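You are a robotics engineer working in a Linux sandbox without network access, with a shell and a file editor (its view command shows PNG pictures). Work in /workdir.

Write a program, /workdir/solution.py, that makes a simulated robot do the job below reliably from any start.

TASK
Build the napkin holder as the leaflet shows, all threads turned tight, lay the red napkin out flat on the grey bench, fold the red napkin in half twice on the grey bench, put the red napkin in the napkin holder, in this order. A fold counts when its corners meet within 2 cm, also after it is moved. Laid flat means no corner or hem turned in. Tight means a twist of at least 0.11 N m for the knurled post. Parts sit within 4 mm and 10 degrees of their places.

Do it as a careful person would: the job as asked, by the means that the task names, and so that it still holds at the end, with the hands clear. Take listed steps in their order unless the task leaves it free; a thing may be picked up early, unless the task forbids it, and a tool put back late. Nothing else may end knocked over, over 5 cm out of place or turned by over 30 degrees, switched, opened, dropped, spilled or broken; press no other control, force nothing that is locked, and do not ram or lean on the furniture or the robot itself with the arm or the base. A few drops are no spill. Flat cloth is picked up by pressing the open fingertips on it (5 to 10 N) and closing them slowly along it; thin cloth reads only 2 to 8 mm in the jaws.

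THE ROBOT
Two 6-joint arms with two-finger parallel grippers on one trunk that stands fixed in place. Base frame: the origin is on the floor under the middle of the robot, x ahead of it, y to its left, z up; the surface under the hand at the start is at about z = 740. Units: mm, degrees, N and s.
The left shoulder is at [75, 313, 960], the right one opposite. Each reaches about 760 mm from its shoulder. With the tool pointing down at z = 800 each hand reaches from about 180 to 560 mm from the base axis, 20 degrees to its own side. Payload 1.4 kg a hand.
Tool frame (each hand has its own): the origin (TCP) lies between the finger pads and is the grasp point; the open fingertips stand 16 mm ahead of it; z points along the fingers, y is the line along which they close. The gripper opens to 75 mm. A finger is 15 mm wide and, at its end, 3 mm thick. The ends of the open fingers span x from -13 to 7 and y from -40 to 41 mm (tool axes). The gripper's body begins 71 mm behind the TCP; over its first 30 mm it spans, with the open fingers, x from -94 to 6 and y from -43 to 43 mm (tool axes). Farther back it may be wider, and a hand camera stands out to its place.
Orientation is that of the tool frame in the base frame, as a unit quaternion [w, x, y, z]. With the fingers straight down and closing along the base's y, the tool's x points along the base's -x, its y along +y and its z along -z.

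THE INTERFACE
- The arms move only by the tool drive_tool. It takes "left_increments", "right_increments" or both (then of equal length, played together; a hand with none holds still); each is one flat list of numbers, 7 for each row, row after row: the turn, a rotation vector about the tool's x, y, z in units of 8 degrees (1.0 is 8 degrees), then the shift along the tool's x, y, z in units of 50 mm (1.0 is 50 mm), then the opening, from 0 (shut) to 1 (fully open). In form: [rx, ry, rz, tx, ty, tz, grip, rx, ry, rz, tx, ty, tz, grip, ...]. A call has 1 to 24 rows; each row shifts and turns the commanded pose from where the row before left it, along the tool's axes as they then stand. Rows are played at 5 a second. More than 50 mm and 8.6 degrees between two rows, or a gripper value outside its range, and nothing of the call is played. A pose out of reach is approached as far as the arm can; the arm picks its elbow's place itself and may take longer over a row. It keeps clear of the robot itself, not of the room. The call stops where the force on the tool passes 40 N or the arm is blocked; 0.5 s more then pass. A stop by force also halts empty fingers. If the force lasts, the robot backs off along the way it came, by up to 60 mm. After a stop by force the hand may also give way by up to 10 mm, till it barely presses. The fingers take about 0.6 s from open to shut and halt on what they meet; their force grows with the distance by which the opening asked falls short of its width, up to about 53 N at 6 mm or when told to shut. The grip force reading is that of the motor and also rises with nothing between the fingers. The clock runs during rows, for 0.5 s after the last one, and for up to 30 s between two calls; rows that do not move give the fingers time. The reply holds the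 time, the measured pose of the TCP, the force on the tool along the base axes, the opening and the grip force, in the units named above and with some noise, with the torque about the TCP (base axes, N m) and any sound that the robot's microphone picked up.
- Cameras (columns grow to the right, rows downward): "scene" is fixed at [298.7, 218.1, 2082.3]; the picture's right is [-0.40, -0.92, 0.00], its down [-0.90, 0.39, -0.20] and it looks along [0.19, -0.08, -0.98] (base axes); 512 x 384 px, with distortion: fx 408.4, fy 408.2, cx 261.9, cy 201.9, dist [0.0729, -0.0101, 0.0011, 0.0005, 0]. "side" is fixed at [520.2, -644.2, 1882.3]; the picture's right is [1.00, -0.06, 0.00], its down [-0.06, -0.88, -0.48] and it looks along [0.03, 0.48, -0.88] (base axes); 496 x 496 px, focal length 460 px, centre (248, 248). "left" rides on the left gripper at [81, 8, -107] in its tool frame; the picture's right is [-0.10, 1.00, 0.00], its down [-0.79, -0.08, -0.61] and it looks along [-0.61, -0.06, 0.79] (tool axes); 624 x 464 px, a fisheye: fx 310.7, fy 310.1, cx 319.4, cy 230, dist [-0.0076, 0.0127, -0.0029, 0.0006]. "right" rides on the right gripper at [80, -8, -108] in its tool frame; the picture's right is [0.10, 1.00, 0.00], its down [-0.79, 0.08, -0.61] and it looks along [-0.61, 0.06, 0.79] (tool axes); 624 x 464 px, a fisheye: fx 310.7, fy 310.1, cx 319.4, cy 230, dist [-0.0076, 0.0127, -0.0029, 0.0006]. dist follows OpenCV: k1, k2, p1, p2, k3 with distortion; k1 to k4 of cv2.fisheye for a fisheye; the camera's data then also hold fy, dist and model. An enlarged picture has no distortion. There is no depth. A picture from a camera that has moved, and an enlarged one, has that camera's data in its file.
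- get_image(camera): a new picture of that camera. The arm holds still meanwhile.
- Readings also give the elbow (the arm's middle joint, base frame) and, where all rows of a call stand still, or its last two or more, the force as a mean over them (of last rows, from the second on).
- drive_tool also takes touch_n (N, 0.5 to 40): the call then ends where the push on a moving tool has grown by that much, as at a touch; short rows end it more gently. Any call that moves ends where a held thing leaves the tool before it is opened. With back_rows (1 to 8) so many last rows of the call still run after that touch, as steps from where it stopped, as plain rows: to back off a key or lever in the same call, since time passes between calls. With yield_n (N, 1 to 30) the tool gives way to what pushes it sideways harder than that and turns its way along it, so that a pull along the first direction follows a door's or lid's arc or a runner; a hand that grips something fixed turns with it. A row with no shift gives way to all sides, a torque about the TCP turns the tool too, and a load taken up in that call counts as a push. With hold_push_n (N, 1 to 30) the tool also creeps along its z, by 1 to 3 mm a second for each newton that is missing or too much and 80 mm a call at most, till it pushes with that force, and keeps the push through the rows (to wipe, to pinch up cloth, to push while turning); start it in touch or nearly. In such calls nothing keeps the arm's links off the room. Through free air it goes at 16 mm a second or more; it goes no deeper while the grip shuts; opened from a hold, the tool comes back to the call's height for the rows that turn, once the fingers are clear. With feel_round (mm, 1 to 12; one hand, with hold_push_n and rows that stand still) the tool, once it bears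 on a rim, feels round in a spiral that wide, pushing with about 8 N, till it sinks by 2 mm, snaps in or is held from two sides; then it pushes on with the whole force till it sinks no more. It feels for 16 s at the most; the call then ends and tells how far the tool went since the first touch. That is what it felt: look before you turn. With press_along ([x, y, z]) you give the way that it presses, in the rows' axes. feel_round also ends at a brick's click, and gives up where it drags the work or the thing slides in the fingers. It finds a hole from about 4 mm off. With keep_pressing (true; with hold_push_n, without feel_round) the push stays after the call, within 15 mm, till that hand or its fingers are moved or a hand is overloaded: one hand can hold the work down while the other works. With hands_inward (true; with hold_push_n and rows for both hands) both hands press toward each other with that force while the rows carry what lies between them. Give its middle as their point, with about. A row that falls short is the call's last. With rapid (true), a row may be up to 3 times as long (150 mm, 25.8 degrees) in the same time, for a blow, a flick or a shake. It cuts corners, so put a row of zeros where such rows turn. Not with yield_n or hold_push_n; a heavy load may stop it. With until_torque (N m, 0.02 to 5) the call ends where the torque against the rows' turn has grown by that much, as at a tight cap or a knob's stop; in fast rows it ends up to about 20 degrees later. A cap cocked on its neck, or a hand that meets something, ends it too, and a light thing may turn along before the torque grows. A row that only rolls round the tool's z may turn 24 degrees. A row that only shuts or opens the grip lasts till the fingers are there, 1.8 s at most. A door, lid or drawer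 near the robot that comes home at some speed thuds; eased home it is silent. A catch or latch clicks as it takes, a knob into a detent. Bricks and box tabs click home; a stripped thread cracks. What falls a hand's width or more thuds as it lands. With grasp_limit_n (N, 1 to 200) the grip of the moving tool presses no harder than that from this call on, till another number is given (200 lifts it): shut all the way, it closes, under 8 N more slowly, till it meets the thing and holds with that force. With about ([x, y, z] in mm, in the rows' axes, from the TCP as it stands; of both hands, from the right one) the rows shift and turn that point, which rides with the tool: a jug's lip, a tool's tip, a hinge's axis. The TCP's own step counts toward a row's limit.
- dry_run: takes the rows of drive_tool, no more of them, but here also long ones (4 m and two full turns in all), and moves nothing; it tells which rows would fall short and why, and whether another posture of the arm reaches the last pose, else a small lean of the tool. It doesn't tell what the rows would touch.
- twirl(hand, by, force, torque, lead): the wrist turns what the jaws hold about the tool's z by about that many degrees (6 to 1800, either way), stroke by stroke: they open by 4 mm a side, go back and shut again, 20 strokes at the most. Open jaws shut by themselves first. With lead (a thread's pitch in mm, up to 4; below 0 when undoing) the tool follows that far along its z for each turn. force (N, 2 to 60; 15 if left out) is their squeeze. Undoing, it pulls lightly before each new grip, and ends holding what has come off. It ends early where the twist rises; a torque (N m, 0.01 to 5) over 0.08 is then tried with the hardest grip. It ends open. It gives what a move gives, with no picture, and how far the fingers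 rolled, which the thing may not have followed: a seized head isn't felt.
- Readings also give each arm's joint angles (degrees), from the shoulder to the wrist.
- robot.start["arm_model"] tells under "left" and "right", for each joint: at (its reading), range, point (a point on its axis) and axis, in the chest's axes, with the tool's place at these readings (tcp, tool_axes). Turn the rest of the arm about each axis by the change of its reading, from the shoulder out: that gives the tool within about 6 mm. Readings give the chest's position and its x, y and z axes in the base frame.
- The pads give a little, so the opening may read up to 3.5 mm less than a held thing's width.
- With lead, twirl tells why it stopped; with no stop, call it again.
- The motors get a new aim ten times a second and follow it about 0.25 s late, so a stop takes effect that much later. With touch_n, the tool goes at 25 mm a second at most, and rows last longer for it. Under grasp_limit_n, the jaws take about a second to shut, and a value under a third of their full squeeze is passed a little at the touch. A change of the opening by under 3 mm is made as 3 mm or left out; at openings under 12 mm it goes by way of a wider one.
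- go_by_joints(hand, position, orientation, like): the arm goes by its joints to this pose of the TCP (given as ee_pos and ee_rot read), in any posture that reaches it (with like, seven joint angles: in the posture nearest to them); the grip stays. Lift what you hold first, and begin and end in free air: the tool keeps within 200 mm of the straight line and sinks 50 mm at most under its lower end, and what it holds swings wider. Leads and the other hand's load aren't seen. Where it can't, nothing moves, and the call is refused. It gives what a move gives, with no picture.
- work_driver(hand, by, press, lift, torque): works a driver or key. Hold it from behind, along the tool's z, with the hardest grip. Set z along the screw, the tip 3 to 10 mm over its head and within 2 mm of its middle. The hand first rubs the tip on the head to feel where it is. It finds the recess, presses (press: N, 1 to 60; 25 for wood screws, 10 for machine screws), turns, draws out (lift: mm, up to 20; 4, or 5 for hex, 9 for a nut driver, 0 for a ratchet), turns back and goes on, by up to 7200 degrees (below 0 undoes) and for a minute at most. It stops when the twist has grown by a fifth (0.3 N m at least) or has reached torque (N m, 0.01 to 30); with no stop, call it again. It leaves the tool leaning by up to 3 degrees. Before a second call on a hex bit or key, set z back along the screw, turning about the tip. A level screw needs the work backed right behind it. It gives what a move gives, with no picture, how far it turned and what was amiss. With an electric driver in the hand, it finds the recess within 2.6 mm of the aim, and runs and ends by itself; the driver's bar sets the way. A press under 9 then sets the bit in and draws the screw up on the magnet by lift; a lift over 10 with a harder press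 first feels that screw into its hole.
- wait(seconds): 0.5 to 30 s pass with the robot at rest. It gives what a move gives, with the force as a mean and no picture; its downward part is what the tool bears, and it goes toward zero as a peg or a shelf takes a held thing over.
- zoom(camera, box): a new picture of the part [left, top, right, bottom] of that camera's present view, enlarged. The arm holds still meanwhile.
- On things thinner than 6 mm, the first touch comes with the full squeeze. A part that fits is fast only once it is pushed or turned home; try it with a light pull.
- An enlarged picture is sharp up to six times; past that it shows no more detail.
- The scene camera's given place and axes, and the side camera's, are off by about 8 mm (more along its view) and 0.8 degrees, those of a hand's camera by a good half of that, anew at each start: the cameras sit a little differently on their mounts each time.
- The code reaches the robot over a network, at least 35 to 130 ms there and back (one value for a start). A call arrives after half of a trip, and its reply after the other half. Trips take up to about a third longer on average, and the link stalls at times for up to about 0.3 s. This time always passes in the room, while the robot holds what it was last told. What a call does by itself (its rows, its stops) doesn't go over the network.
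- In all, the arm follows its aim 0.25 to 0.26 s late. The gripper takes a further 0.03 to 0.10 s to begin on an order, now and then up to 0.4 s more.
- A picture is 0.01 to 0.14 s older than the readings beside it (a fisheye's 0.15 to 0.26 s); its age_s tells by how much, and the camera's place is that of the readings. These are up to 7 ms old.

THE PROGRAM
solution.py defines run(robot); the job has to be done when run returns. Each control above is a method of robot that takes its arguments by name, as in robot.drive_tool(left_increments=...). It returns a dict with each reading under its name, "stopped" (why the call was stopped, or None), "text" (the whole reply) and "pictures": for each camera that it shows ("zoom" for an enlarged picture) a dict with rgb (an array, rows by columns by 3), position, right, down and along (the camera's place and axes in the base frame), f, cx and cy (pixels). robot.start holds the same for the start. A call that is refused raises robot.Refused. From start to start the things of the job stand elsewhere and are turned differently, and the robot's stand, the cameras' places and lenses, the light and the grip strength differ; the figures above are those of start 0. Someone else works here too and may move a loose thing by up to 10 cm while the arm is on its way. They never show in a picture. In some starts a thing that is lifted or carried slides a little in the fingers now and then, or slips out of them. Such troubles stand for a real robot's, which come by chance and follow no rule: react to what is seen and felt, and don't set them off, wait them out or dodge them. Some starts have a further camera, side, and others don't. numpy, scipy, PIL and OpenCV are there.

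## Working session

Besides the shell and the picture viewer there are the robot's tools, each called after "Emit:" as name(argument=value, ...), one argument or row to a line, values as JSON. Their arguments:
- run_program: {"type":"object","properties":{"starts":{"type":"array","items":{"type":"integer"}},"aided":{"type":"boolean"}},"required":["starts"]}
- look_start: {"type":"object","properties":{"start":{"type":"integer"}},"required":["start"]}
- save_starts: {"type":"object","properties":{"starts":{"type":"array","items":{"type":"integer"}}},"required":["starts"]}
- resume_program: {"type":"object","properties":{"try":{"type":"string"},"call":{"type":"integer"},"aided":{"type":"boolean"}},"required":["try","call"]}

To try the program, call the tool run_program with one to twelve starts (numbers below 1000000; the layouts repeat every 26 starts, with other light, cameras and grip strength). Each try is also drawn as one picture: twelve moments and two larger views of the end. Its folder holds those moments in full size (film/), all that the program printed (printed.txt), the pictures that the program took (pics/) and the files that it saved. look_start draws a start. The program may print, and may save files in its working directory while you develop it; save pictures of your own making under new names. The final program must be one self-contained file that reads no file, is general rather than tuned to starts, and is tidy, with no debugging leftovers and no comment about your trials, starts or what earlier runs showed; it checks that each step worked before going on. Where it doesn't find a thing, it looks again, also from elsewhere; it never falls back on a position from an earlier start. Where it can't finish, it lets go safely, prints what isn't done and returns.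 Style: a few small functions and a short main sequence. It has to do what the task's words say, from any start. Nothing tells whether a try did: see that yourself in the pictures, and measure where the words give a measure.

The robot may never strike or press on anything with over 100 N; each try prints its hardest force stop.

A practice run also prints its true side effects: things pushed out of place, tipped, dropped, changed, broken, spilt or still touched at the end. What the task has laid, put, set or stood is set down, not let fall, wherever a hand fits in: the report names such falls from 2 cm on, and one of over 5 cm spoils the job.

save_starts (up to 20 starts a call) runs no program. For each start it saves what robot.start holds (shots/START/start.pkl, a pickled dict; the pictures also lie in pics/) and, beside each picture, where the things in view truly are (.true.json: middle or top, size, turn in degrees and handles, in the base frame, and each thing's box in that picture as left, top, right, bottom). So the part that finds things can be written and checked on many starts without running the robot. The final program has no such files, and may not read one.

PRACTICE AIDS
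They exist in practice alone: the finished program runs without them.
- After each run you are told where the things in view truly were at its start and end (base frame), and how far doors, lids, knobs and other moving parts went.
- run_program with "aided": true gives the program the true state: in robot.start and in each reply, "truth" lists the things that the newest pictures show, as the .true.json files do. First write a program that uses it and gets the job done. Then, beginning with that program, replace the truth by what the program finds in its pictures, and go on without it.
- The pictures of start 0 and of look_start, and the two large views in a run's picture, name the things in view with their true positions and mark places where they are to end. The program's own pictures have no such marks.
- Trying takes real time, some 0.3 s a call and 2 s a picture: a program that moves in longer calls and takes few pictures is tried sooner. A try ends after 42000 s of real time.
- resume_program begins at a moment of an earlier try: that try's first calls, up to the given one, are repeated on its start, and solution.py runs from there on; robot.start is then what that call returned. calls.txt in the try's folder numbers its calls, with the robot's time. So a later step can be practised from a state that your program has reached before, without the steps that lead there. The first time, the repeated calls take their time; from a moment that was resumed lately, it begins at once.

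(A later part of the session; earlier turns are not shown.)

```bash
cd /workdir && cat src/e_parts.py
```

```text
# ---------------------------------------------------------------- the parts

def grips_along(place, width, spins=(0,), leans=(0,), depth=4.0):
    """(Tool pose, width, depth) of grips across a rod or edge that runs along the place's y, `depth` ahead of the TCP."""
    return [(place @ turn(Y, spin) @ turn(X, lean) @ turn(Z, yaw) @ DOWN @ shift(z=-depth), width, depth)
            for spin in spins for lean in leans for yaw in (90, -90)]


class Kind:
    """A sort of part. Its frame has its foot at the origin and z up as it stands in the holder."""

    def __init__(self, name, solids, hulls, grips, last_grips, turns, rests, mouth):
        self.name, self.solids, self.hulls, self.rests, self.mouth = name, solids, hulls, rests, mouth
        self.look, self.points = solids[0].look, np.concatenate([s.points for s in solids])
        self.middle = (self.points.min(0) + self.points.max(0)) / 2
        self.balls = np.array([[*carry(centre, p), max(radius, 3)] for centre, half, radius in hulls
                               for p in box(*(np.linspace(-h, h, int(h / 6) + 1 + (h > 3)) * (h > 3) for h in half))])
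        grips = last_grips + [(grip, width, depth) for grip, width, depth in grips if ball_gap(
            place_balls(grip, hand_balls(width)), self.balls + np.outer(self.balls[:, 3] > width / 2 + 2, (0, 0, 0, 4))) > -1.5]
        self.grips, self.widths, self.depths = (np.array(column) for column in zip(*grips))
        self.last = len(last_grips)
        self.turns = np.array([turn(Z, a) for a in turns])


def post_kind():
    solids = [Solid(rod((0, 0, 0), (0, 0, 42), 7.8), "dark"), Solid(rod((0, 0, 42), (0, 0, 55.8), 12.3), "dark")]
    hulls = [(shift(z=24), (0, 0, 16), 8), (shift(z=49), (0, 0, 0), 13)]
    spins = range(0, 360, 15)
    grips = [g for z, depth in ((10, 9), (18, 9), (26, 9), (13, 13), (24, 13))
             for g in grips_along(shift(z=z) @ turn(X, 90), 15.6, range(0, 360, 10), (0, 15, -15, 30, -30, 45, -45), depth)]
    grips += grips_along(shift(z=48) @ turn(X, 90), 24.8, spins, (0, -20, 20, -40), 10)
    last = [(shift(z=52) @ turn(Z, a) @ DOWN, 24.8, 0) for a in spins]
    rests = [shift(z=13) @ turn(Y, 85) @ shift(z=-28), shift(z=2), shift(z=58) @ turn(Y, 180)]
    return Kind("post", solids, hulls, grips, last, spins, rests, STUD_TOP - HOLDER_TOP)


def rail_kind():
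    bend = np.radians(np.linspace(0, 90, 5))
    half = np.r_[[[0, SOCKET_Y, 0]], np.c_[0 * bend, SOCKET_Y - 14 + 14 * np.cos(bend), 42 + 14 * np.sin(bend)]]
    wire = np.r_[half, half[::-1] * [1, -1, 1]]
    solids = [Solid(rod(a, b, 2.9, 10), "dark") for a, b in zip(wire, wire[1:])]
    hulls = [(shift(z=56), (0, 76, 0), 3)] + [(shift(y=y, z=27), (0, 0, 24), 3) for y in (-SOCKET_Y, SOCKET_Y)]
    grips = [g for y in (-52, 52) for g in grips_along(shift(y=y, z=56), 6, (0, 20, -20, 40, -40), (0, 20, -20, 35, -35, 50, -50))]
    grips += [g for y in (-52, 52) for g in grips_along(shift(y=y, z=56), 6, (90, -90, 70, -70, 110, -110), (0, 20, -20, 35, -35), 13)]
    last = grips_along(shift(z=56), 6, (0, 12, -12, 24, -24, 36, -36), (0, 15, -15, 30, -30))
    rests = [shift(z=3) @ turn(Y, 90) @ shift(z=-28)]
    return Kind("rail", solids, hulls, grips, last, (0, 180), rests, SOCKET_TOP - HOLDER_TOP)


def plate_kind():
    solids = [Solid((box((-1, 1), (-34, 34), (1, 39))[:, None] + unit(box(*[(-1, 0, 1)] * 3))).reshape(-1, 3), "teal")]
    hulls = [(shift(z=20), (0, 33, 18), 2)]
    grips = [g for s in (1, -1) for g in grips_along(shift(y=25 * s, z=32), 4, (0,), np.array((0, 15, 30, 45, 60, 75)) * -s, 10)]
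    grips += [g for y in (-24, 24) for g in grips_along(shift(y=y, z=20), 40, (90, -90), (0, 15, -15, 30, -30), 14)]
    last = [g for y in (0, 8, -8) for g in grips_along(shift(y=y, z=30), 4, (0,), (0, 15, -15, 30, -30, 45, -45), 6)]
    rests = [shift(z=2) @ turn(Y, 90) @ shift(z=-20)]
    return Kind("name plate", solids, hulls, grips, last, (0, 180), rests, SLOT_TOP - HOLDER_TOP)


POST, RAIL, PLATE = post_kind(), rail_kind(), plate_kind()


class Part:
    """One part: where it is, its seat in the holder's frame, and its stand, if it has one, in the board's."""

    def __init__(self, kind, seat, stand=None):
        self.kind, self.seat, self.stand, self.balls = kind, seat, stand, kind.balls
        self.pose, self.fast, self.on_board = None, False, stand is not None

    def blocks(self):
        return [Block(self.pose @ centre, half, radius) for centre, half, radius in self.kind.hulls]

    @property
    def middle(self):
        return carry(self.pose, self.kind.middle)


def list_parts(room):
    """The parts in the leaflet's order; rails and plate stand in their places on the board."""
    posts = [Part(POST, shift(x, STUD_Y, HOLDER_TOP)) for x in (-STUD_X, STUD_X)]
    rails = [Part(RAIL, shift(s * SOCKET_X, 0, HOLDER_TOP), shift(35 * s, 59, BOARD_TOP)) for s in (1, -1)]
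    plate = Part(PLATE, shift(0, SLOT_Y, HOLDER_TOP) @ turn(Z, 90), shift(0, -128, BOARD_TOP) @ turn(Z, 90))
    room.parts = posts + rails + [plate]
    place_board(room, room.board)


# ---------------------------------------------------------------- finding the parts and what else is on the bench

def shaded(plan, view, balls):
    """The cells of a plan that balls hide from the camera."""
    mask, camera = np.zeros(plan.seen.shape, np.uint8), at(view.pose)
    for ball in balls[balls[:, 2] < camera[2] - 30]:
        scale = (plan.points[0, 0, 2] - camera[2]) / (ball[2] - camera[2])
        row, column = plan.cells(camera + (ball[:3] - camera) * scale)
        cv2.circle(mask, (int(column), int(row)), int((ball[3] * 1.15 + 3) * scale / plan.cell), 1, -1)
    return mask > 0


def bench_plan(room, view, z, cell):
    """A plan of the bench top, in which what the arms hide counts as unseen."""
    corners = carry(room.bench, box(*np.outer(BENCH_SIZE / 2, (-1, 1)), (0,)))
    shown = view.on_level(box((0, view.size[0] - 1), (0, view.size[1] - 1), (0,))[:, :2], z) if view.hand is None else corners
    plan = Plan(view, z, np.maximum(corners.min(0), shown.min(0)), np.minimum(corners.max(0), shown.max(0)), cell)
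    arms = np.concatenate([arm_balls(hand, hand.pose) for hand in room.rig.hands if hand is not view.hand])
    plan.seen &= within(plan.points, room.bench, BENCH_SIZE / 2 - 4) & ~shaded(plan, view, arms)
    return plan


def disc(radius):
    return cv2.getStructuringElement(cv2.MORPH_ELLIPSE, (2 * int(radius) + 1,) * 2)


def heap_blocks(plan, mask, height):
    """Boxes round the large patches of a mask."""
    mask = cv2.morphologyEx(cv2.morphologyEx(np.uint8(mask), cv2.MORPH_CLOSE, disc(16 / plan.cell)), cv2.MORPH_OPEN, disc(20 / plan.cell))
    blocks = []
    for contour in cv2.findContours(mask, cv2.RETR_EXTERNAL, cv2.CHAIN_APPROX_SIMPLE)[0]:
        if cv2.contourArea(contour) * plan.cell ** 2 > 6000:
            middle, size, angle = cv2.minAreaRect(np.float32(plan.place(contour[:, 0, ::-1])))
            blocks.append(Block(flat_pose(*middle, angle), (*(np.array(size) / 2 - 25), height - 30), 30))
    return blocks


def find_clutter(room):
    """Note the napkin's heap and whatever else stands on the bench as obstacles."""
    plan = bench_plan(room, room.rig.overview(), BENCH_Z, 5.0)
    room.grey = np.median(plan.logs[plan.seen], 0)
    red, yellow, light = bench_colours(plan, room.bench)
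    rough = ndimage.maximum_filter(light, 3) - ndimage.minimum_filter(light, 3)
    free = ndimage.binary_erosion(plan.seen, iterations=4) & ~within(plan.points, room.holder, HOLDER_HALF + 15)
    free &= ~within(plan.points, room.board, BOARD_HALF + 15)
    napkin, teal = free & (red > 0.3) & (red > 1.8 * yellow), free & (red < -0.2)
    others = free & ((np.hypot(red, yellow) > 0.2) | (rough > 0.22)) & ~ndimage.binary_dilation(napkin | teal, iterations=5)
    room.heap = heap_blocks(plan, napkin, 60)
    room.clutter = heap_blocks(plan, teal, 90) + heap_blocks(plan, others, 280)


def template(kind, lying, ray, cell):
    """Weights that are positive on a part's outline as seen along a ray, and negative just round it."""
    span = int((np.ptp(kind.points, axis=0).max() / 2 + 30) / cell)
    mask = np.zeros((2 * span + 1,) * 2, np.uint8)
    for solid in kind.solids:
        points = carry(lying, solid.points)
        flat = points[:, :2] - np.outer(points[:, 2] - 10, ray[:2] / ray[2])
        cv2.fillConvexPoly(mask, cv2.convexHull(np.int32(16 * (flat[:, ::-1] / cell + span))), 1, shift=4)
    band = cv2.dilate(mask, disc(7 / cell)) - mask
    return np.float32(mask / mask.sum() - band / band.sum())


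def likeness(room, plan, look):
    """For each cell of a plan, from 0 to 1, how much it looks like a teal or a dark grey thing."""
    logs = plan.logs - room.grey
    red, yellow = logs[..., 0] - logs[..., 1], logs[..., 1] - logs[..., 2]
    if look == "teal":
        return np.clip(-red / 0.25, 0, 1)
    dark = np.clip(-3 * logs.mean(-1) - 1.3, 0, 1) * np.clip(2.2 - 8 * np.hypot(red, yellow), 0, 1)
    return cv2.morphologyEx(np.float32(dark), cv2.MORPH_CLOSE, disc(3 / plan.cell))


def spots(room, part, view):
    """The likeliest poses of a part that lies loose in a picture, and how well each fits."""
    kind, plan = part.kind, bench_plan(room, view, BENCH_Z + 12, 1.5)
    known = [place_balls(p.pose, p.balls) for p in room.parts if p is not part and p.pose is not None and p.kind.look == kind.look]
    known.append(place_balls(room.holder, np.c_[SLOT_MARK, np.full(len(SLOT_MARK), 10)]))
    known += [place_balls(view.tool, hand_balls(view.width))] if view.hand else []
    score = np.float32(np.where(shaded(plan, view, np.concatenate(known)), 0.3, likeness(room, plan, kind.look)) * plan.seen)
    ways = [(turn(Z, yaw) @ rest, 0.7 if i else 1) for i, rest in enumerate(kind.rests) for yaw in range(0, 1 if i else 360, 6)]
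    ray = unit(plan.points[plan.seen].mean(0) - at(view.pose))
    best, which = np.zeros(score.shape), np.zeros(score.shape, int)
    for i, (lying, weight) in enumerate(ways):
        fits = weight * cv2.filter2D(score, -1, template(kind, lying, ray, plan.cell), borderType=cv2.BORDER_CONSTANT)
        best, which = np.maximum(best, fits), np.where(fits > best, i, which)
    found = []
    for cell in sorted(map(tuple, np.argwhere((best == ndimage.maximum_filter(best, 21)) & (best > 0.3))), key=lambda cell: -best[cell])[:3]:
        guess = flat_pose(*plan.place(cell), 0) @ ways[which[cell]][0]
        rise = carry(bedded(room, kind, guess), kind.middle)[2] - carry(guess, kind.middle)[2]
        found.append((best[cell], bedded(room, kind, moved(guess, rise * ray / ray[2]))))
    return found


def bedded(room, kind, where):
    """The pose near a given one in which a loose part rests on the bench and the boards."""
    skin = np.concatenate([np.linspace(*np.split(s.points, 2), 12) for s in kind.solids]).reshape(-1, 3)
    middle, axis = carry(where, kind.middle), np.cross(where[:3, 2], Z)
    best = (np.inf, None)
    for angle in range(-24, 25) if norm(axis) > 0.5 else [0]:
        tilted = pose(middle) @ turn(axis, angle) @ pose(-middle) @ where
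        points = carry(tilted, skin)
        floor = BENCH_Z + BOARD_TOP * within(points, room.board, BOARD_HALF) + HOLDER_TOP * within(points, room.holder, HOLDER_HALF)
        lift = (floor - points[:, 2]).max()
        if lift < best[0]:
            best = (lift, moved(tilted, lift * Z))
    return best[1]


def screens(room, view, camera, but):
    """What may hide a part from a camera: the hands, the boards' fittings and the other parts."""
    out = [([room.holder], HOLDER[1:]), ([room.board], BOARD[1:])] + own_hand(view, camera)
    out += [([hand.pose], gripper(hand.width)) for hand in room.rig.hands if view.hand and hand is not view.hand]
    out += [([p.pose], p.kind.solids) for p in room.parts if p is not but and p.pose is not None]
    far = norm(but.middle - at(view.pose)) + 20
    return [(chain, [s for s in solids if norm(carry(resolve(chain), s.points) - at(view.pose)).min() < far]) for chain, solids in out]


def enlarge(room, view, part, margin):
    kind = part.kind
    return room.rig.zoom(view, carry(part.pose, kind.points + margin * np.sign(kind.points - kind.middle)), 104 if view.hand else 86)


def match(room, part, near, mm, degrees, axes=np.eye(4)):
    """How well a picture shows a part near its pose, which is doubtful by so much along and about the axes; and the pose that fits best."""
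    middle, chance = pose(part.middle, axes), np.random.default_rng(0)
    camera = [near.tool, near.hand.mount] if near.hand else [near.pose]
    hiding, reach = screens(room, near, camera, part), 2 * np.max(mm) * near.focal[0] / norm(part.middle - at(near.pose))
    whole = len(Sight(near, camera, [part.pose], part.kind.solids).contour(4.0)[0])
    best = (0.0, part.pose)
    for attempt in range(8):
        guess = Unknown(middle, mm, degrees)
        guess.step = chance.normal(0, 0.6 * (attempt > 1), 6)
        sight = Sight(near, camera, [guess, inv(middle) @ part.pose], part.kind.solids, hiding)
        share = fit([sight], [guess], np.geomspace(np.clip(reach / (3 if attempt else 1), 6, 90), 2, 10))
        share *= min(1, sight.expected / max(40, 0.2 * whole))
        if share > best[0]:
            best, _t = (share, resolve(sight.body)), sight
        if best[0] > 0.8 or (attempt > 1 and best[0] < 0.3):
            break
    trace(_t if best[0] else sight, f"{part.kind.name} {best[0]:.2f} a{attempt}")
    return best


def measure(room, part, view, mm, degrees, axes=np.eye(4)):
    """Correct a part's pose from a picture; tells whether it was seen."""
    share, found = match(room, part, enlarge(room, view, part, 2 * np.max(mm) + 3), mm, degrees, axes)
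    if share > 0.62:
        part.pose = found
        print("      ", truth_of(room, part))
    return share > 0.62


def spot(room, part, view, whole):
    """Look for a loose part in a picture, which is all or a piece of the whole; tells whether it was seen."""
    last, best = part.pose, (1.1, None)
    for likely, part.pose in spots(room, part, view):
        share, found = match(room, part, enlarge(room, whole, part, 13), (2, 2, 2), (5, 5, 6))
        best = max(best, (likely + share, bedded(room, part.kind, found if share > 0.62 else part.pose)), key=lambda option: option[0])
        if best[0] > 1.3:
            break
    part.pose = last if best[1] is None else best[1]
    return best[1] is not None


def search(room, part):
    """Find a loose part: first round where it was, then all over the bench, last with the hands' cameras."""
    rig, last = room.rig, room.board if part.pose is None else part.pose
    park(room, *rig.hands)
    if part.stand is not None:
        part.pose = stand = room.board @ part.stand
        part.on_board = measure(room, part, rig.overview(), (4, 4, 1), (2, 2, 3))
        if part.on_board:
            part.pose = stand
            return
    part.pose = None
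    for by_hand, centre in itertools.product((False, True), [at(last), *carry(room.bench, box((-200, 160), (380, 0, -380), (0,)))]):
        if by_hand:
            view = whole = look_at(room, rig.left if centre[1] > 0 else rig.right, centre * [1, 1, 0] + BENCH_Z * Z, 330)
        else:
            whole = rig.overview()
            view = rig.zoom(whole, centre * [1, 1, 0] + box((-250, 250), (-250, 250), (BENCH_Z,)))
        if spot(room, part, view, whole):
            return
    part.pose = last
    raise Mishap(f"a {part.kind.name} is nowhere to be seen")


def place_holder(room, seen):
    room.holder = flat_pose(*at(seen)[:2], heading(seen[:3, 0]))
    for part in room.parts:
        if part.fast:
            part.pose = room.holder @ part.seat


def place_board(room, board):
    room.board = board
    for part in room.parts:
        if part.on_board:
            part.pose = board @ part.stand


def relocate(room):
    """Look anew at the whole bench, where things may have been moved."""
    holder, board = find_boards(room)
    if np.any(np.array(apart(holder, room.holder)) > (8, 2)):
        place_holder(room, holder)
    if np.any(np.array(apart(board, room.board)) > (8, 2.5)):
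        place_board(room, board)
    park(room, *room.rig.hands)
    find_clutter(room)
```

```bash
cd /workdir && sed -n 1,300p src/f_assemble.py
```

```text
# ---------------------------------------------------------------- taking parts and passing them on

LOOK_BACK = 70.0
RUN_IN = (0.0, 12.0, 30.0, LOOK_BACK)
MEETING_PLACES = box((340, 410), (-50, 30, 110), (870, 920))
ALL_ATTITUDES = attitudes(range(0, 106, 15))
SCREW_SQUEEZE, TIGHT = 36.0, 0.19  # N, and N m


def backed(tools, by):
    return tools @ shift(z=-by)


def seat_margins(room, part, holder):
    """For each turn of a part and each of its last grips, the margin of reach and room at its seat."""
    hand, kind = room.rig.right, part.kind
    tools = (holder @ part.seat @ kind.turns)[:, None] @ kind.grips[:kind.last]
    slack = np.minimum(hand.slack(tools), hand.slack(moved(tools, 45 * Z)))
    gaps = room.clearance(hand, inv(holder @ inv(room.holder)) @ tools, kind.widths[0] + 12, [part], other=False, load=False)
    return np.minimum(slack, 3 * gaps.reshape(slack.shape))


def seating_grips(room, part):
    """The numbers of the grips with which the right hand can seat a part, and how good each is."""
    kind, margins = part.kind, seat_margins(room, part, room.holder).max(0)
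    upright = -kind.grips[:kind.last, 2, 2]
    numbers = np.flatnonzero(margins > min(4, margins.max() - 1))
    return numbers, (np.minimum(margins, 8) + 40 * (upright - 1))[numbers]


def gaps_beside(kind, grasp, width, numbers):
    """For some grips, the least gap to a hand that holds the part, while the one comes in and the other goes."""
    grips, taken = grasp @ kind.grips[numbers], kind.widths[0]
    moments = [(backed(grips, b), taken + 12, width) for b in RUN_IN] + [(grips, taken, width)]
    moments += [(shift(z=b) @ grips, taken, width + 10) for b in (0, 15, 40)]
    return np.min([ball_gap(place_balls(tools, hand_balls(theirs)), hand_balls(mine)) for tools, theirs, mine in moments], 0)


def plan_meeting(room, giver, part, grasp, width, numbers, merits):
    """The best (score, giver's pose, taker's grip) for passing a part on."""
    taker, kind = room.rig.other(giver), part.kind
    gaps = gaps_beside(kind, grasp, width, numbers)
    wide = gaps > np.clip(gaps.max() - 2, -2, 4)
    numbers, merits = numbers[wide], (merits + np.minimum(gaps, 9) + 0.6 * np.minimum(gaps, 18) - 12)[wide]
    best = (-np.inf, None, None)
    tools = (np.array([pose(p) for p in MEETING_PLACES])[:, None] @ ALL_ATTITUDES).reshape(-1, 4, 4) @ pose(-carry(grasp, kind.middle))
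    own = np.minimum(giver.slack(tools), giver.slack(backed(tools, 50)))
    tools, own = tools[own > 7][::2], own[own > 7][::2]
    theirs = (tools @ grasp)[:, None] @ kind.grips[numbers]
    slack = np.minimum(own[:, None], np.minimum(taker.slack(theirs), taker.slack(backed(theirs, LOOK_BACK))))
    downward = -(theirs @ taker.mount)[..., 2, 2]
    scores = np.where(slack > 4, np.minimum(slack, 14) + merits + 8 * downward + room.whims(slack.shape), -np.inf)
    for i, k in zip(*np.unravel_index(np.argsort(-scores, None)[:400:5], scores.shape)):
        if scores[i, k] <= best[0]:
            break
        mine, look = arm_balls(giver, tools[i], width), backed(theirs[i, k], LOOK_BACK)
        big = mine[mine[:, 3] > 15]
        gap = min(ball_gap(balls[balls[:, 3] > 15], big) for balls in (arm_balls(taker, t, JAW_SPAN) for t in (theirs[i, k], look)))
        gap = min(gap, ball_gap(place_balls(backed(look, 50), hand_balls(JAW_SPAN)), big) - 20)
        gap = min(gap, room.clearance(giver, [tools[i], backed(tools[i], 50)], other=False, load=False).min() - 10,
                  room.clearance(taker, [theirs[i, k], look], JAW_SPAN, [part], other=False).min() - 10)
        middle = carry(tools[i] @ grasp, kind.middle)
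        behind = middle + np.outer(np.arange(30, 330, 25), unit(middle - at(look @ taker.mount)))
        backdrop = min(ball_gap(np.c_[behind, np.zeros(len(behind))], big), *(block.distance(behind).min() for block in TRUNK))
        score = scores[i, k] + min(gap - 12, 0) + 0.3 * min(backdrop - 30, 0)
        if gap > 2 and score > best[0]:
            best = (score, tools[i], numbers[k])
    return best


def pick_margins(room, hand, part):
    """For each of a part's grips, the margin of reach and room where the part lies, and the opening to come with."""
    kind = part.kind
    tools = part.pose @ kind.grips
    slack = np.minimum(hand.slack(tools) - 2, np.minimum(hand.slack(backed(tools, LOOK_BACK)), hand.slack(moved(tools, 50 * Z))))
    margins, openings = np.full(len(tools), -np.inf), kind.widths + 14
    for width, spare in itertools.product(set(kind.widths), (14, 8)):
        some = np.flatnonzero((kind.widths == width) & (slack > 1) & (tools[:, 2, 2] < -0.3))
        moments = [(0, 0), (0, width)] + [(b, width + (spare if b < LOOK_BACK else 30)) for b in RUN_IN]
        gaps = np.min([room.clearance(hand, backed(tools[some], b), opening, [part], other=False) - 0.1 * b for b, opening in moments], 0)
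        margin = np.minimum(np.minimum(0.7 * slack[some], 2 * gaps + 4), 6) - (14 - spare) / 3 - 2 * (kind.depths[some] > 11)
        openings[some] = np.where(margin > margins[some], width + spare, openings[some])
        margins[some] = np.maximum(margin, margins[some])
    return margins, openings


def choose_pick(room, hand, part, wanted):
    """The best (score, grip, opening) for picking a part up, so that it can go on to one of the wanted grips of the right hand."""
    kind, (numbers, merits) = part.kind, wanted
    margins, openings = pick_margins(room, hand, part)
    scores = np.where(margins > -2, margins - 2 * (part.pose @ kind.grips)[:, 2, 2] + room.whims(len(margins)) / 3, -np.inf)
    if norm(at(hand.aim) - part.middle) < 150:
        scores -= np.array([apart(hand.aim, t) for t in backed(part.pose @ kind.grips, LOOK_BACK)]) @ (1 / 40, 1 / 12)
    best, tried = (-np.inf, None, None), 0
    for n in np.argsort(-scores):
        if scores[n] <= best[0] or tried == 12:
            break
        score = scores[n] - 9 * (hand is room.rig.left or n not in numbers)
        if hand is room.rig.left and gaps_beside(kind, inv(kind.grips[n]), kind.widths[n], numbers).max() > 6:
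            tried += 1
            score += np.clip(plan_meeting(room, hand, part, inv(kind.grips[n]), kind.widths[n], numbers, merits)[0] / 4 + 2, 0, 9)
        if score > best[0]:
            best = (score, n, openings[n])
    return best


def run_in(hand, tool, opening):
    """Go the last of the way to a grip along the fingers."""
    hand.go(backed(tool, 28), opening=opening)
    hand.settle(backed(tool, 28), 1.5, 3)
    hand.go(hand.aim @ shift(z=26), 9)
    hand.settle(tool, 0.8, 4)


def close_on(room, hand, part, number, opening):
    tool, width = part.pose @ part.kind.grips[number], part.kind.widths[number]
    run_in(hand, tool, opening)
    if apart(hand.pose, tool)[0] > 4.5 or not width - 5 < hand.jaws(0) < width + 3:
        hand.jaws(opening)
        hand.go(backed(tool, LOOK_BACK))
        raise Mishap(f"the {hand.name} hand missed a {part.kind.name}")
    grasp, part.on_board = inv(hand.pose) @ part.pose, False
    hand.part, hand.grip, hand.grasp = part, number, shift(y=-carry(grasp, at(part.kind.grips[number]))[1]) @ grasp


def lift_out(room, hand, part):
    """Lift a gripped part, and return the way; one that lies under something is drawn out sideways first."""
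    ways = [[70 * Z]]
    if abs(part.pose[2, 2]) < 0.6:
        ways += [[5 * Z, 5 * Z + far * turn(Z, a)[:3, 0], 70 * Z + far * turn(Z, a)[:3, 0]] for far in (15, 35, 60) for a in range(0, 360, 30)]

    def path(way):
        stops = [hand.aim] + [moved(hand.aim, by) for by in way]
        return [p for a, b in zip(stops, stops[1:]) for p in hand.line(b, 9, a)]

    def merit(way):
        poses = np.array(path(way))
        gaps = room.clearance(hand, moved(poses, 3 * Z), hand.width, other=False)
        return np.minimum(gaps - 2.5, 0).sum() + np.minimum(hand.slack(poses), 0).sum() - 0.1 * len(poses)

    poses = [hand.aim] + path(max(ways, key=merit))
    hand.follow(poses[1:])
    return poses


def check_grasp(room, hand):
    """See how the part sits in the fingers; tells whether that is about as it was taken."""
    part = hand.part
    if hand.width < 1:
        hand.part = None
        raise Mishap(f"a {part.kind.name} slipped out of the {hand.name} hand")
    view, best = hand.picture(), 0.0
    for mm in (2, 7):
        share, found = match(room, part, enlarge(room, view, part, 2 * mm + 3), (mm, 0.5, mm), (3, 2.5 * mm, 3), hand.pose)
        best = max(best, share)
        if share > 0.62:
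            part.pose, hand.grasp = found, inv(hand.pose) @ found
            break
    return best > 0.38


def pick_up(room, part):
    """Take a loose part with the hand that can best."""
    wanted = seating_grips(room, part)
    hand = max(room.rig.hands, key=lambda h: choose_pick(room, h, part, wanted)[0])
    park(room, room.rig.other(hand))
    seen = None
    for _ in range(4):
        score, number, opening = choose_pick(room, hand, part, wanted)
        print("   pick", hand.name, score, number, opening)
        if number is None:
            raise Mishap(f"no hand can get at a {part.kind.name}")
        look = backed(part.pose @ part.kind.grips[number], LOOK_BACK)
        if seen is not None and np.all(np.array(apart(look, hand.pose)) < (25, 17)):
            part.pose = seen
            close_on(room, hand, part, number, opening)
            way = lift_out(room, hand, part)
            if check_grasp(room, hand):
                return
            hand.follow(way[::-1])
            release(room, hand)
            raise Mishap(f"a {part.kind.name} does not come up as it should")
        travel(room, hand, look, opening + 16)
        view = hand.picture()
        seen = part.pose if measure(room, part, view, (6, 6, 3), 8) else None
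        if seen is None and (part.on_board or not spot(room, part, view, view)):
            raise Mishap(f"a {part.kind.name} is not where it was")
        if not part.on_board:
            part.pose = bedded(room, part.kind, part.pose)
    raise Mishap(f"a {part.kind.name} does not lie still")


def release(room, hand, spare=10.0):
    hand.part = None
    hand.jaws(hand.width + spare, grasp_limit_n=200)
    hand.go(backed(hand.aim, 45))


def put_down(room, hand):
    """Lay the held part on a free spot of the bench, toward the left hand's side."""
    part = hand.part
    balls = np.r_[hand_balls(hand.width + 10), place_balls(hand.grasp, part.balls)]
    tools = ATTITUDES.copy()
    tools[:, :2, 3] = -(tools @ hand.grasp @ pose(part.kind.middle))[:, :2, 3]
    tools[:, 2, 3] = BENCH_Z + 3 - (place_balls(tools, balls) @ [0, 0, 1, -1]).min(1)
    heights = (tools @ hand.grasp @ pose(part.kind.middle))[:, 2, 3]
    tools = tools[heights < heights.min() + 6]
    spots = box(range(220, 521, 50), range(-450, 451, 50), (0,))
    spots = spots[within(spots, room.bench, BENCH_SIZE / 2 - 70)]
    for spot in sorted(spots, key=lambda spot: norm(spot - (330, 180, 0))):
        options = moved(tools, spot)
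        options = options[np.minimum(hand.slack(options), hand.slack(backed(options, 45))) > 4]
        gaps = room.clearance(hand, moved(options, 12 * Z), hand.width + 10, other=False) if len(options) else np.zeros(1)
        if gaps.max() > 14 and min(block.distance(spot + 765 * Z) for block in room.obstacles([part])[len(room.fixtures()):]) > 20:
            park(room, room.rig.other(hand))
            travel(room, hand, moved(options[gaps.argmax()], 30 * Z))
            hand.settle(options[gaps.argmax()], 1.5)
            return release(room, hand)
    raise Failed(f"there is no room to put a {part.kind.name} down")


def pass_on(room, part):
    """Give a part from the left hand to the right, in a grip that can seat it."""
    giver, taker = room.rig.hands
    score, tool, number = plan_meeting(room, giver, part, giver.grasp, giver.width, *seating_grips(room, part))
    print("   meeting", score, number)
    if tool is None:
        put_down(room, giver)
        raise Mishap(f"the {part.kind.name} sits badly in the left hand")
    park(room, taker)
    travel(room, giver, tool)
    require(check_grasp(room, giver), f"a {part.kind.name} has shifted in the left hand")
    opening = part.kind.widths[number] + 12
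    travel(room, taker, backed(part.pose @ part.kind.grips[number], LOOK_BACK), opening + 20)
    giver.part = None
    try:
        if giver.width < 1 or not measure(room, part, taker.picture(), 6, 1.5):
            raise Mishap(f"the right hand does not see the {part.kind.name}")
        close_on(room, taker, part, number, opening)
        if giver.jaws(giver.width + 10) < giver.opening - 4:
            giver.jaws(0)
            release(room, taker)
            raise Mishap("the fingers of the two hands are in each other's way")
    except Mishap:
        giver.part = part
        raise
    giver.go(backed(giver.aim, 50))
    park(room, giver)


# ---------------------------------------------------------------- seating the parts

def sight_holder(room, view, hiding=(), reaches=NEAR_SEARCH):
    """The holder's pose as a hand's camera sees it, and that sight."""
    camera, holder = [view.tool, view.hand.mount], Unknown(room.holder, (reaches[0] / 3,) * 2 + (2,), (0.5, 0.5, reaches[0] / 10))
    hiding = own_hand(view, camera) + [([holder, p.seat], p.kind.solids) for p in room.parts if p.fast] + list(hiding)
    sight = Sight(view, camera, [holder], HOLDER, hiding)
    share = fit([sight], [holder], reaches)
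    trace(sight, f"holder {share:.2f}")
    if share < 0.55:
        raise Mishap("the holder is not where it was")
    place_holder(room, holder.value)
    return holder, sight


def sight_seat(room, part):
    """Correct the pose of a part at or over its seat; returns the holder's pose as seen with it, and whether the part was seen."""
    hand, kind = room.rig.right, part.kind
    view, middle = hand.picture(), pose(part.middle, hand.pose)
    near = room.rig.zoom(view, np.r_[carry(part.pose, kind.points), carry(room.holder @ part.seat, box((-20, 20), (-20, 20), (0,)))], 104)
    place = Unknown(middle, (2, 0.5, 2), (3, 4, 3)) if hand.part else Unknown(middle, 4, 6)
    body = [place, inv(middle) @ part.pose]
    holder, whole = sight_holder(room, view, [(body, kind.solids)])
    sights = [whole, Sight(near, whole.camera, [holder], HOLDER[:2] + (RIMS if kind is RAIL else HOLDER[2:] + STUDS), whole.screens),
              Sight(near, whole.camera, body, kind.solids, own_hand(view, whole.camera) + [([holder], HOLDER[1:])] * (hand.part is None))]
    fit(sights, [holder, place], (20, 14, 10, 7, 5, 3, 2))
    seen = sights[2].matched() > 0.5 * max(20, sights[2].expected)
    trace(sights[1:], f"seat {np.round([s.matched() / max(20, s.expected) for s in sights], 2)}")
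    if seen:
        part.pose = resolve(body)
        hand.grasp = inv(hand.pose) @ part.pose
    return holder.value, seen


def over_seat(room, part):
    """Bring the held part close over its seat; returns the seat's pose as the hand sees it."""
    hand, kind = room.rig.right, part.kind
    tools = room.holder @ part.seat @ kind.turns @ inv(hand.grasp)
    slack = np.minimum(hand.slack(tools), hand.slack(moved(tools, 45 * Z)))
    if kind is POST:
        first = strokes(hand, room.holder @ part.seat)[1]
        liking = -np.array([apart(tool, first)[1] for tool in tools]) / 10
    else:
        liking = unit(at(room.holder) - at(room.holder @ part.seat)) @ -tools[:, :3, 0].T
    turned = part.seat @ kind.turns[np.argmax(np.minimum(slack, 6) + liking)]
    seat = room.holder @ turned
    aloft = np.array([moved(seat @ inv(hand.grasp), height * Z) for height in (64, 55, 46)])
    travel(room, hand, aloft[np.argmax(np.minimum(hand.slack(aloft), 1))])
```

```bash
cd /workdir && sed -n 300,520p src/f_assemble.py
```

```text
    travel(room, hand, aloft[np.argmax(np.minimum(hand.slack(aloft), 1))])
    require(check_grasp(room, hand), f"a {kind.name} has shifted in the right hand")
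    for height in (kind.mouth + 18, kind.mouth + 6):
        hand.go(moved(seat @ inv(hand.grasp), height * Z), 15)
        hand.settle(moved(seat @ inv(hand.grasp), height * Z))
        seat = sight_seat(room, part)[0] @ turned
    return seat


def push_in(room, part, seat, depth):
    """Lower the held part into its seat, trying round about till its foot gets down to `depth`; returns the aim that holds it there."""
    hand, kind = room.rig.right, part.kind
    probes = [(0, 0, 0)] + [(0, y, 0) for y in (3, -3, 6, -6, 9, -9) if kind is PLATE]
    for probe in probes + [radius * turn(Z, a)[:3, 0] for radius in (1.8, 3.5) for a in range(0, 360, 60)]:
        above = moved(seat @ pose(probe) @ inv(hand.grasp), (kind.mouth + 2.5) * Z)
        hand.go(above)
        hand.settle(above, 0.5)
        down = moved(hand.aim, -(kind.mouth + 1) * Z)
        hand.follow(hand.line(down, 4) + [hand.pushing(down, -3 * Z, at(hand.grasp))] * 2)
        height = part.pose[2, 3] - seat[2, 3] + FLEX * max(0, hand.force[2])
        print("   push", kind.name, probe, untwist(inv(seat) @ part.pose), hand.force, round(height, 1), truth_of(room, part))
        if height < depth or "snap" in room.rig.heard:
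            return moved(down, (at(seat @ pose(probe)) - at(part.pose)) * [0.7, 0.7, 0])
        hand.go(moved(down, (kind.mouth + 3) * Z))
        if hand.width < 1:
            break
    hand.go(moved(above, 40 * Z))
    raise Mishap(f"a {kind.name} does not go into its seat")


def strokes(hand, seat):
    """The longest run of poses in which the hand can roll round the head of a post on its seat."""
    rolls = np.array([seat @ shift(z=54) @ DOWN @ turn(Z, a) for a in np.arange(0, 720, 7.5)])
    good = (hand.slack(rolls) > 2) & (np.abs(hand.joints(rolls)[:, 5]) < 100)
    runs = [list(run) for ok, run in itertools.groupby(range(len(rolls)), good.__getitem__) if ok]
    return rolls[max(runs, key=len, default=[])[:24]]


def screw_on(room, part, seat):
    """Turn a post down its stud till the jaws slip round its head; their squeeze limits the torque."""
    hand, head = room.rig.right, part.kind.widths[0]
    down = push_in(room, part, seat, 7.5)
    stroke = strokes(hand, seat)
    hand.go(down)
    hand.part, turned, tight = None, 0, False
    while not tight and turned < 2400:
        now = np.argmin([apart(hand.aim, t)[1] for t in stroke])
        if turned == 0 and now < len(stroke) - 4 and apart(hand.aim, stroke[now])[1] < 10:
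            hand.follow(stroke[now:])
            turned, now = 7.5 * (len(stroke) - now), len(stroke) - 1
        hand.jaws(head + 11)
        hand.follow([*stroke[now::-3], stroke[0]], rapid=True) if apart(hand.aim, stroke[now])[1] < 10 else travel(room, hand, stroke[0])
        hand.settle(stroke[0], 1.0, 3)
        if hand.jaws(0, grasp_limit_n=SCREW_SQUEEZE if turned < 1200 else 200) < head - 5:
            raise Mishap("a post came off its stud")
        hand.follow([stroke[1], stroke[2], stroke[2]])
        lag = hand.joints(hand.aim)[5] - hand.joints(hand.pose)[5]
        tight = (room.rig.reply["right_moment"][2] + JOINT_STIFFNESS[5] * (lag - 0.5)) / 2 > TIGHT
        print("   stroke", turned, round(lag, 2), room.rig.reply["right_moment"][2], untwist(inv(stroke[2]) @ hand.pose)[:3])
        hand.follow([stroke[3]] * 2) if tight else hand.follow(stroke[3:], until_torque=0.2)
        turned += apart(stroke[0], hand.pose)[1]
    release(room, hand)
    if not tight:
        raise Failed("a post does not get tight")
    return True


def click_in(room, part, seat):
    """Press a rail down, rocking it a little, till it snaps in."""
    hand = room.rig.right
    down = push_in(room, part, seat, 6.0)
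    for force in range(8, 61, 6):
        if "snap" in room.rig.heard or hand.force[2] > 32 or (seat - part.pose)[2, 3] - FLEX * hand.force[2] > 9:
            break
        rocking = [moved(down, 2.5 * turn(Z, a)[:3, 0]) for a in (0, 90, 180, 270)] + [down] * 2
        hand.follow([hand.pushing(p, -force * Z, at(hand.grasp)) for p in rocking])
        print("   press", force, untwist(inv(seat) @ part.pose), hand.force, room.rig.heard)
    if "snap" not in room.rig.heard:
        hand.follow(hand.line(down, 20) + hand.line(moved(down, 50 * Z), 10, down))
        raise Mishap("a rail does not snap in")
    hand.go(moved(down, -2 * Z), 20)
    release(room, hand)
    return True


def slot_in(room, part, seat):
    """Stand the name plate in its slot; tells whether it is seen to sit right."""
    hand = room.rig.right
    hand.go(push_in(room, part, seat, 6.0))
    release(room, hand)
    part.pose = seat
    look_at(room, hand, part.middle, 190, along=room.holder[:3, :3] @ (0, -1, -1.2), lowest=830)
    holder, seen = sight_seat(room, part)
    off = inv(holder @ part.seat) @ part.pose
    print("   seated", seen, carry(off, part.kind.middle) - part.kind.middle, np.degrees(np.arccos(min(1, off[2, 2]))), truth_of(room, part))
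    if not seen:
        raise Mishap("the name plate is not in its slot")
    return norm(carry(off, part.kind.middle) - part.kind.middle) < 3.5 and abs(off[2, 1]) < np.sin(np.radians(5))


# ---------------------------------------------------------------- building the holder

def workable(room, holder, spare):
    """Whether the right hand reaches all the empty seats of the holder at this pose, with some mm to spare."""
    hand = room.rig.right
    holder = moved(holder, spare * unit((at(holder) - shoulder(hand.side)) * [1, 1, 0]))
    for part in room.parts:
        if part.kind is POST and not part.fast:
            if len(strokes(hand, holder @ part.seat)) < 8:
                return False
        elif not part.fast:
            tools = ((holder @ part.seat @ part.kind.turns)[:, None] @ part.kind.grips[:part.kind.last]).reshape(-1, 4, 4)
            if not np.any((np.minimum(hand.slack(tools), hand.slack(moved(tools, 45 * Z))) > 3) & (tools[:, 2, 2] < -0.7)):
                return False
    return True


def dragged(holder, point, by):
    """Where the holder ends when one point of it is dragged."""
    lever = point - at(holder)
    swing = np.degrees(np.cross(lever, by)[2] / (lever[:2] @ lever[:2] + 170 ** 2))
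    return pose(point + by) @ turn(Z, swing) @ pose(-point) @ holder


def plan_drag(room):
    """The socket grip, in the holder's frame, and the shortest drag that bring the holder within reach."""
    hand = room.rig.right
    sockets = box((-SOCKET_X, SOCKET_X), (-SOCKET_Y, SOCKET_Y), (HOLDER_TOP + 4,))
    for far, way, socket in itertools.product(range(20, 181, 15), (180, 160, 200, 140, 220, 120, 240, 100, 260, 80, 280), sockets):
        by = far * turn(Z, way)[:3, 0]
        holder = dragged(room.holder, carry(room.holder, socket), by)
        rim = carry(holder, box(*[np.linspace(-HOLDER_HALF, HOLDER_HALF, 5)] * 2, (8,)))
        if within(rim, room.bench, BENCH_SIZE / 2 + 25).all() and all(block.distance(rim).min() > -10 for block in room.heap) and workable(room, holder, 22):
            tools = pose(carry(room.holder, socket)) @ attitudes((0, 15)) @ shift(z=-16)
            slack = np.min([hand.slack(t) for t in (tools, backed(tools, LOOK_BACK), moved(tools, by), moved(backed(tools, 45), by))], 0)
            tools = tools[slack > 4]
            tools = tools[room.clearance(hand, tools, 32, other=False) > 1] if len(tools) else tools
            if len(tools):
                inward = unit(at(room.holder) - carry(room.holder, socket))
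                return inv(room.holder) @ tools[np.argmax(-tools[:, :3, 0] @ inward - 10 * tools[:, 2, 2])], by
    raise Failed("the holder cannot be brought within reach")


def drag_holder(room):
    """Pull the holder nearer by one of its sockets."""
    hand = room.rig.right
    grip, by = plan_drag(room)
    print("   drag", at(grip), by)
    travel(room, hand, backed(room.holder @ grip, LOOK_BACK), 50)
    tool = sight_holder(room, hand.picture())[0].value @ grip
    run_in(hand, tool, 32)
    if 11 < hand.jaws(0) < 20:
        for goal in hand.line(moved(hand.pose, by), 20, hand.pose) + [moved(hand.pose, by)]:
            hand.go(hand.corrected(goal, 0.9, 70), 12)
        place_holder(room, dragged(room.holder, carry(tool, (0, 0, 16)), (at(hand.pose) - at(tool)) * [1, 1, 0]))
        hand.go(hand.pose)
    release(room, hand, 16)
    hand.go(backed(hand.aim, 30), opening=50)
    sight_holder(room, hand.picture(), reaches=WIDE_SEARCH)


def fit_step(room, part):
    """Take the next step with a part, from whichever hand has it."""
    left, right = room.rig.hands
    if not workable(room, room.holder, -4 if right.part or left.part else 4):
        if right.part:
            put_down(room, right)
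            search(room, part)
        drag_holder(room)
    elif left.part:
        pass_on(room, part)
    elif not right.part:
        pick_up(room, part)
    elif right.grip >= part.kind.last:
        put_down(room, right)
        search(room, part)
    else:
        room.rig.heard = ""
        part.fast = {POST: screw_on, RAIL: click_in, PLATE: slot_in}[part.kind](room, part, over_seat(room, part))
        place_holder(room, room.holder)
    return part.fast


def find_again(room, part):
    """Look anew at the bench and at the part; a held one that gives trouble is laid down, to be taken afresh."""
    relocate(room)
    for hand in room.rig.hands:
        if hand.part and check_grasp(room, hand) and room.mishaps % 3:
            return
        if hand.part:
            put_down(room, hand)
    search(room, part)


def persist(room, what, step, recover, most=10):
    """Take steps till one tells that the thing is done; after a mishap, recover first."""
    room.mishaps, amiss = 0, False
    for _ in range(3 * most):
        try:
            if amiss:
                recover()
            amiss = False
            if step():
                return
        except Mishap as mishap:
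            print(f"Trying again: {mishap}.")
            room.mishaps, amiss = room.mishaps + 1, True
        if room.mishaps > most:
            break
        checkpoint(room, what)
    raise Failed(f"I could not {what}")


def build_holder(room):
    """Fit the parts in the leaflet's order."""
    list_parts(room)
    for part in room.parts[:2]:
        persist(room, "find both posts", lambda: search(room, part) or True, lambda: relocate(room), 3)
    for part in room.parts:
        persist(room, f"fit a {part.kind.name}", lambda: fit_step(room, part), lambda: find_again(room, part))
```

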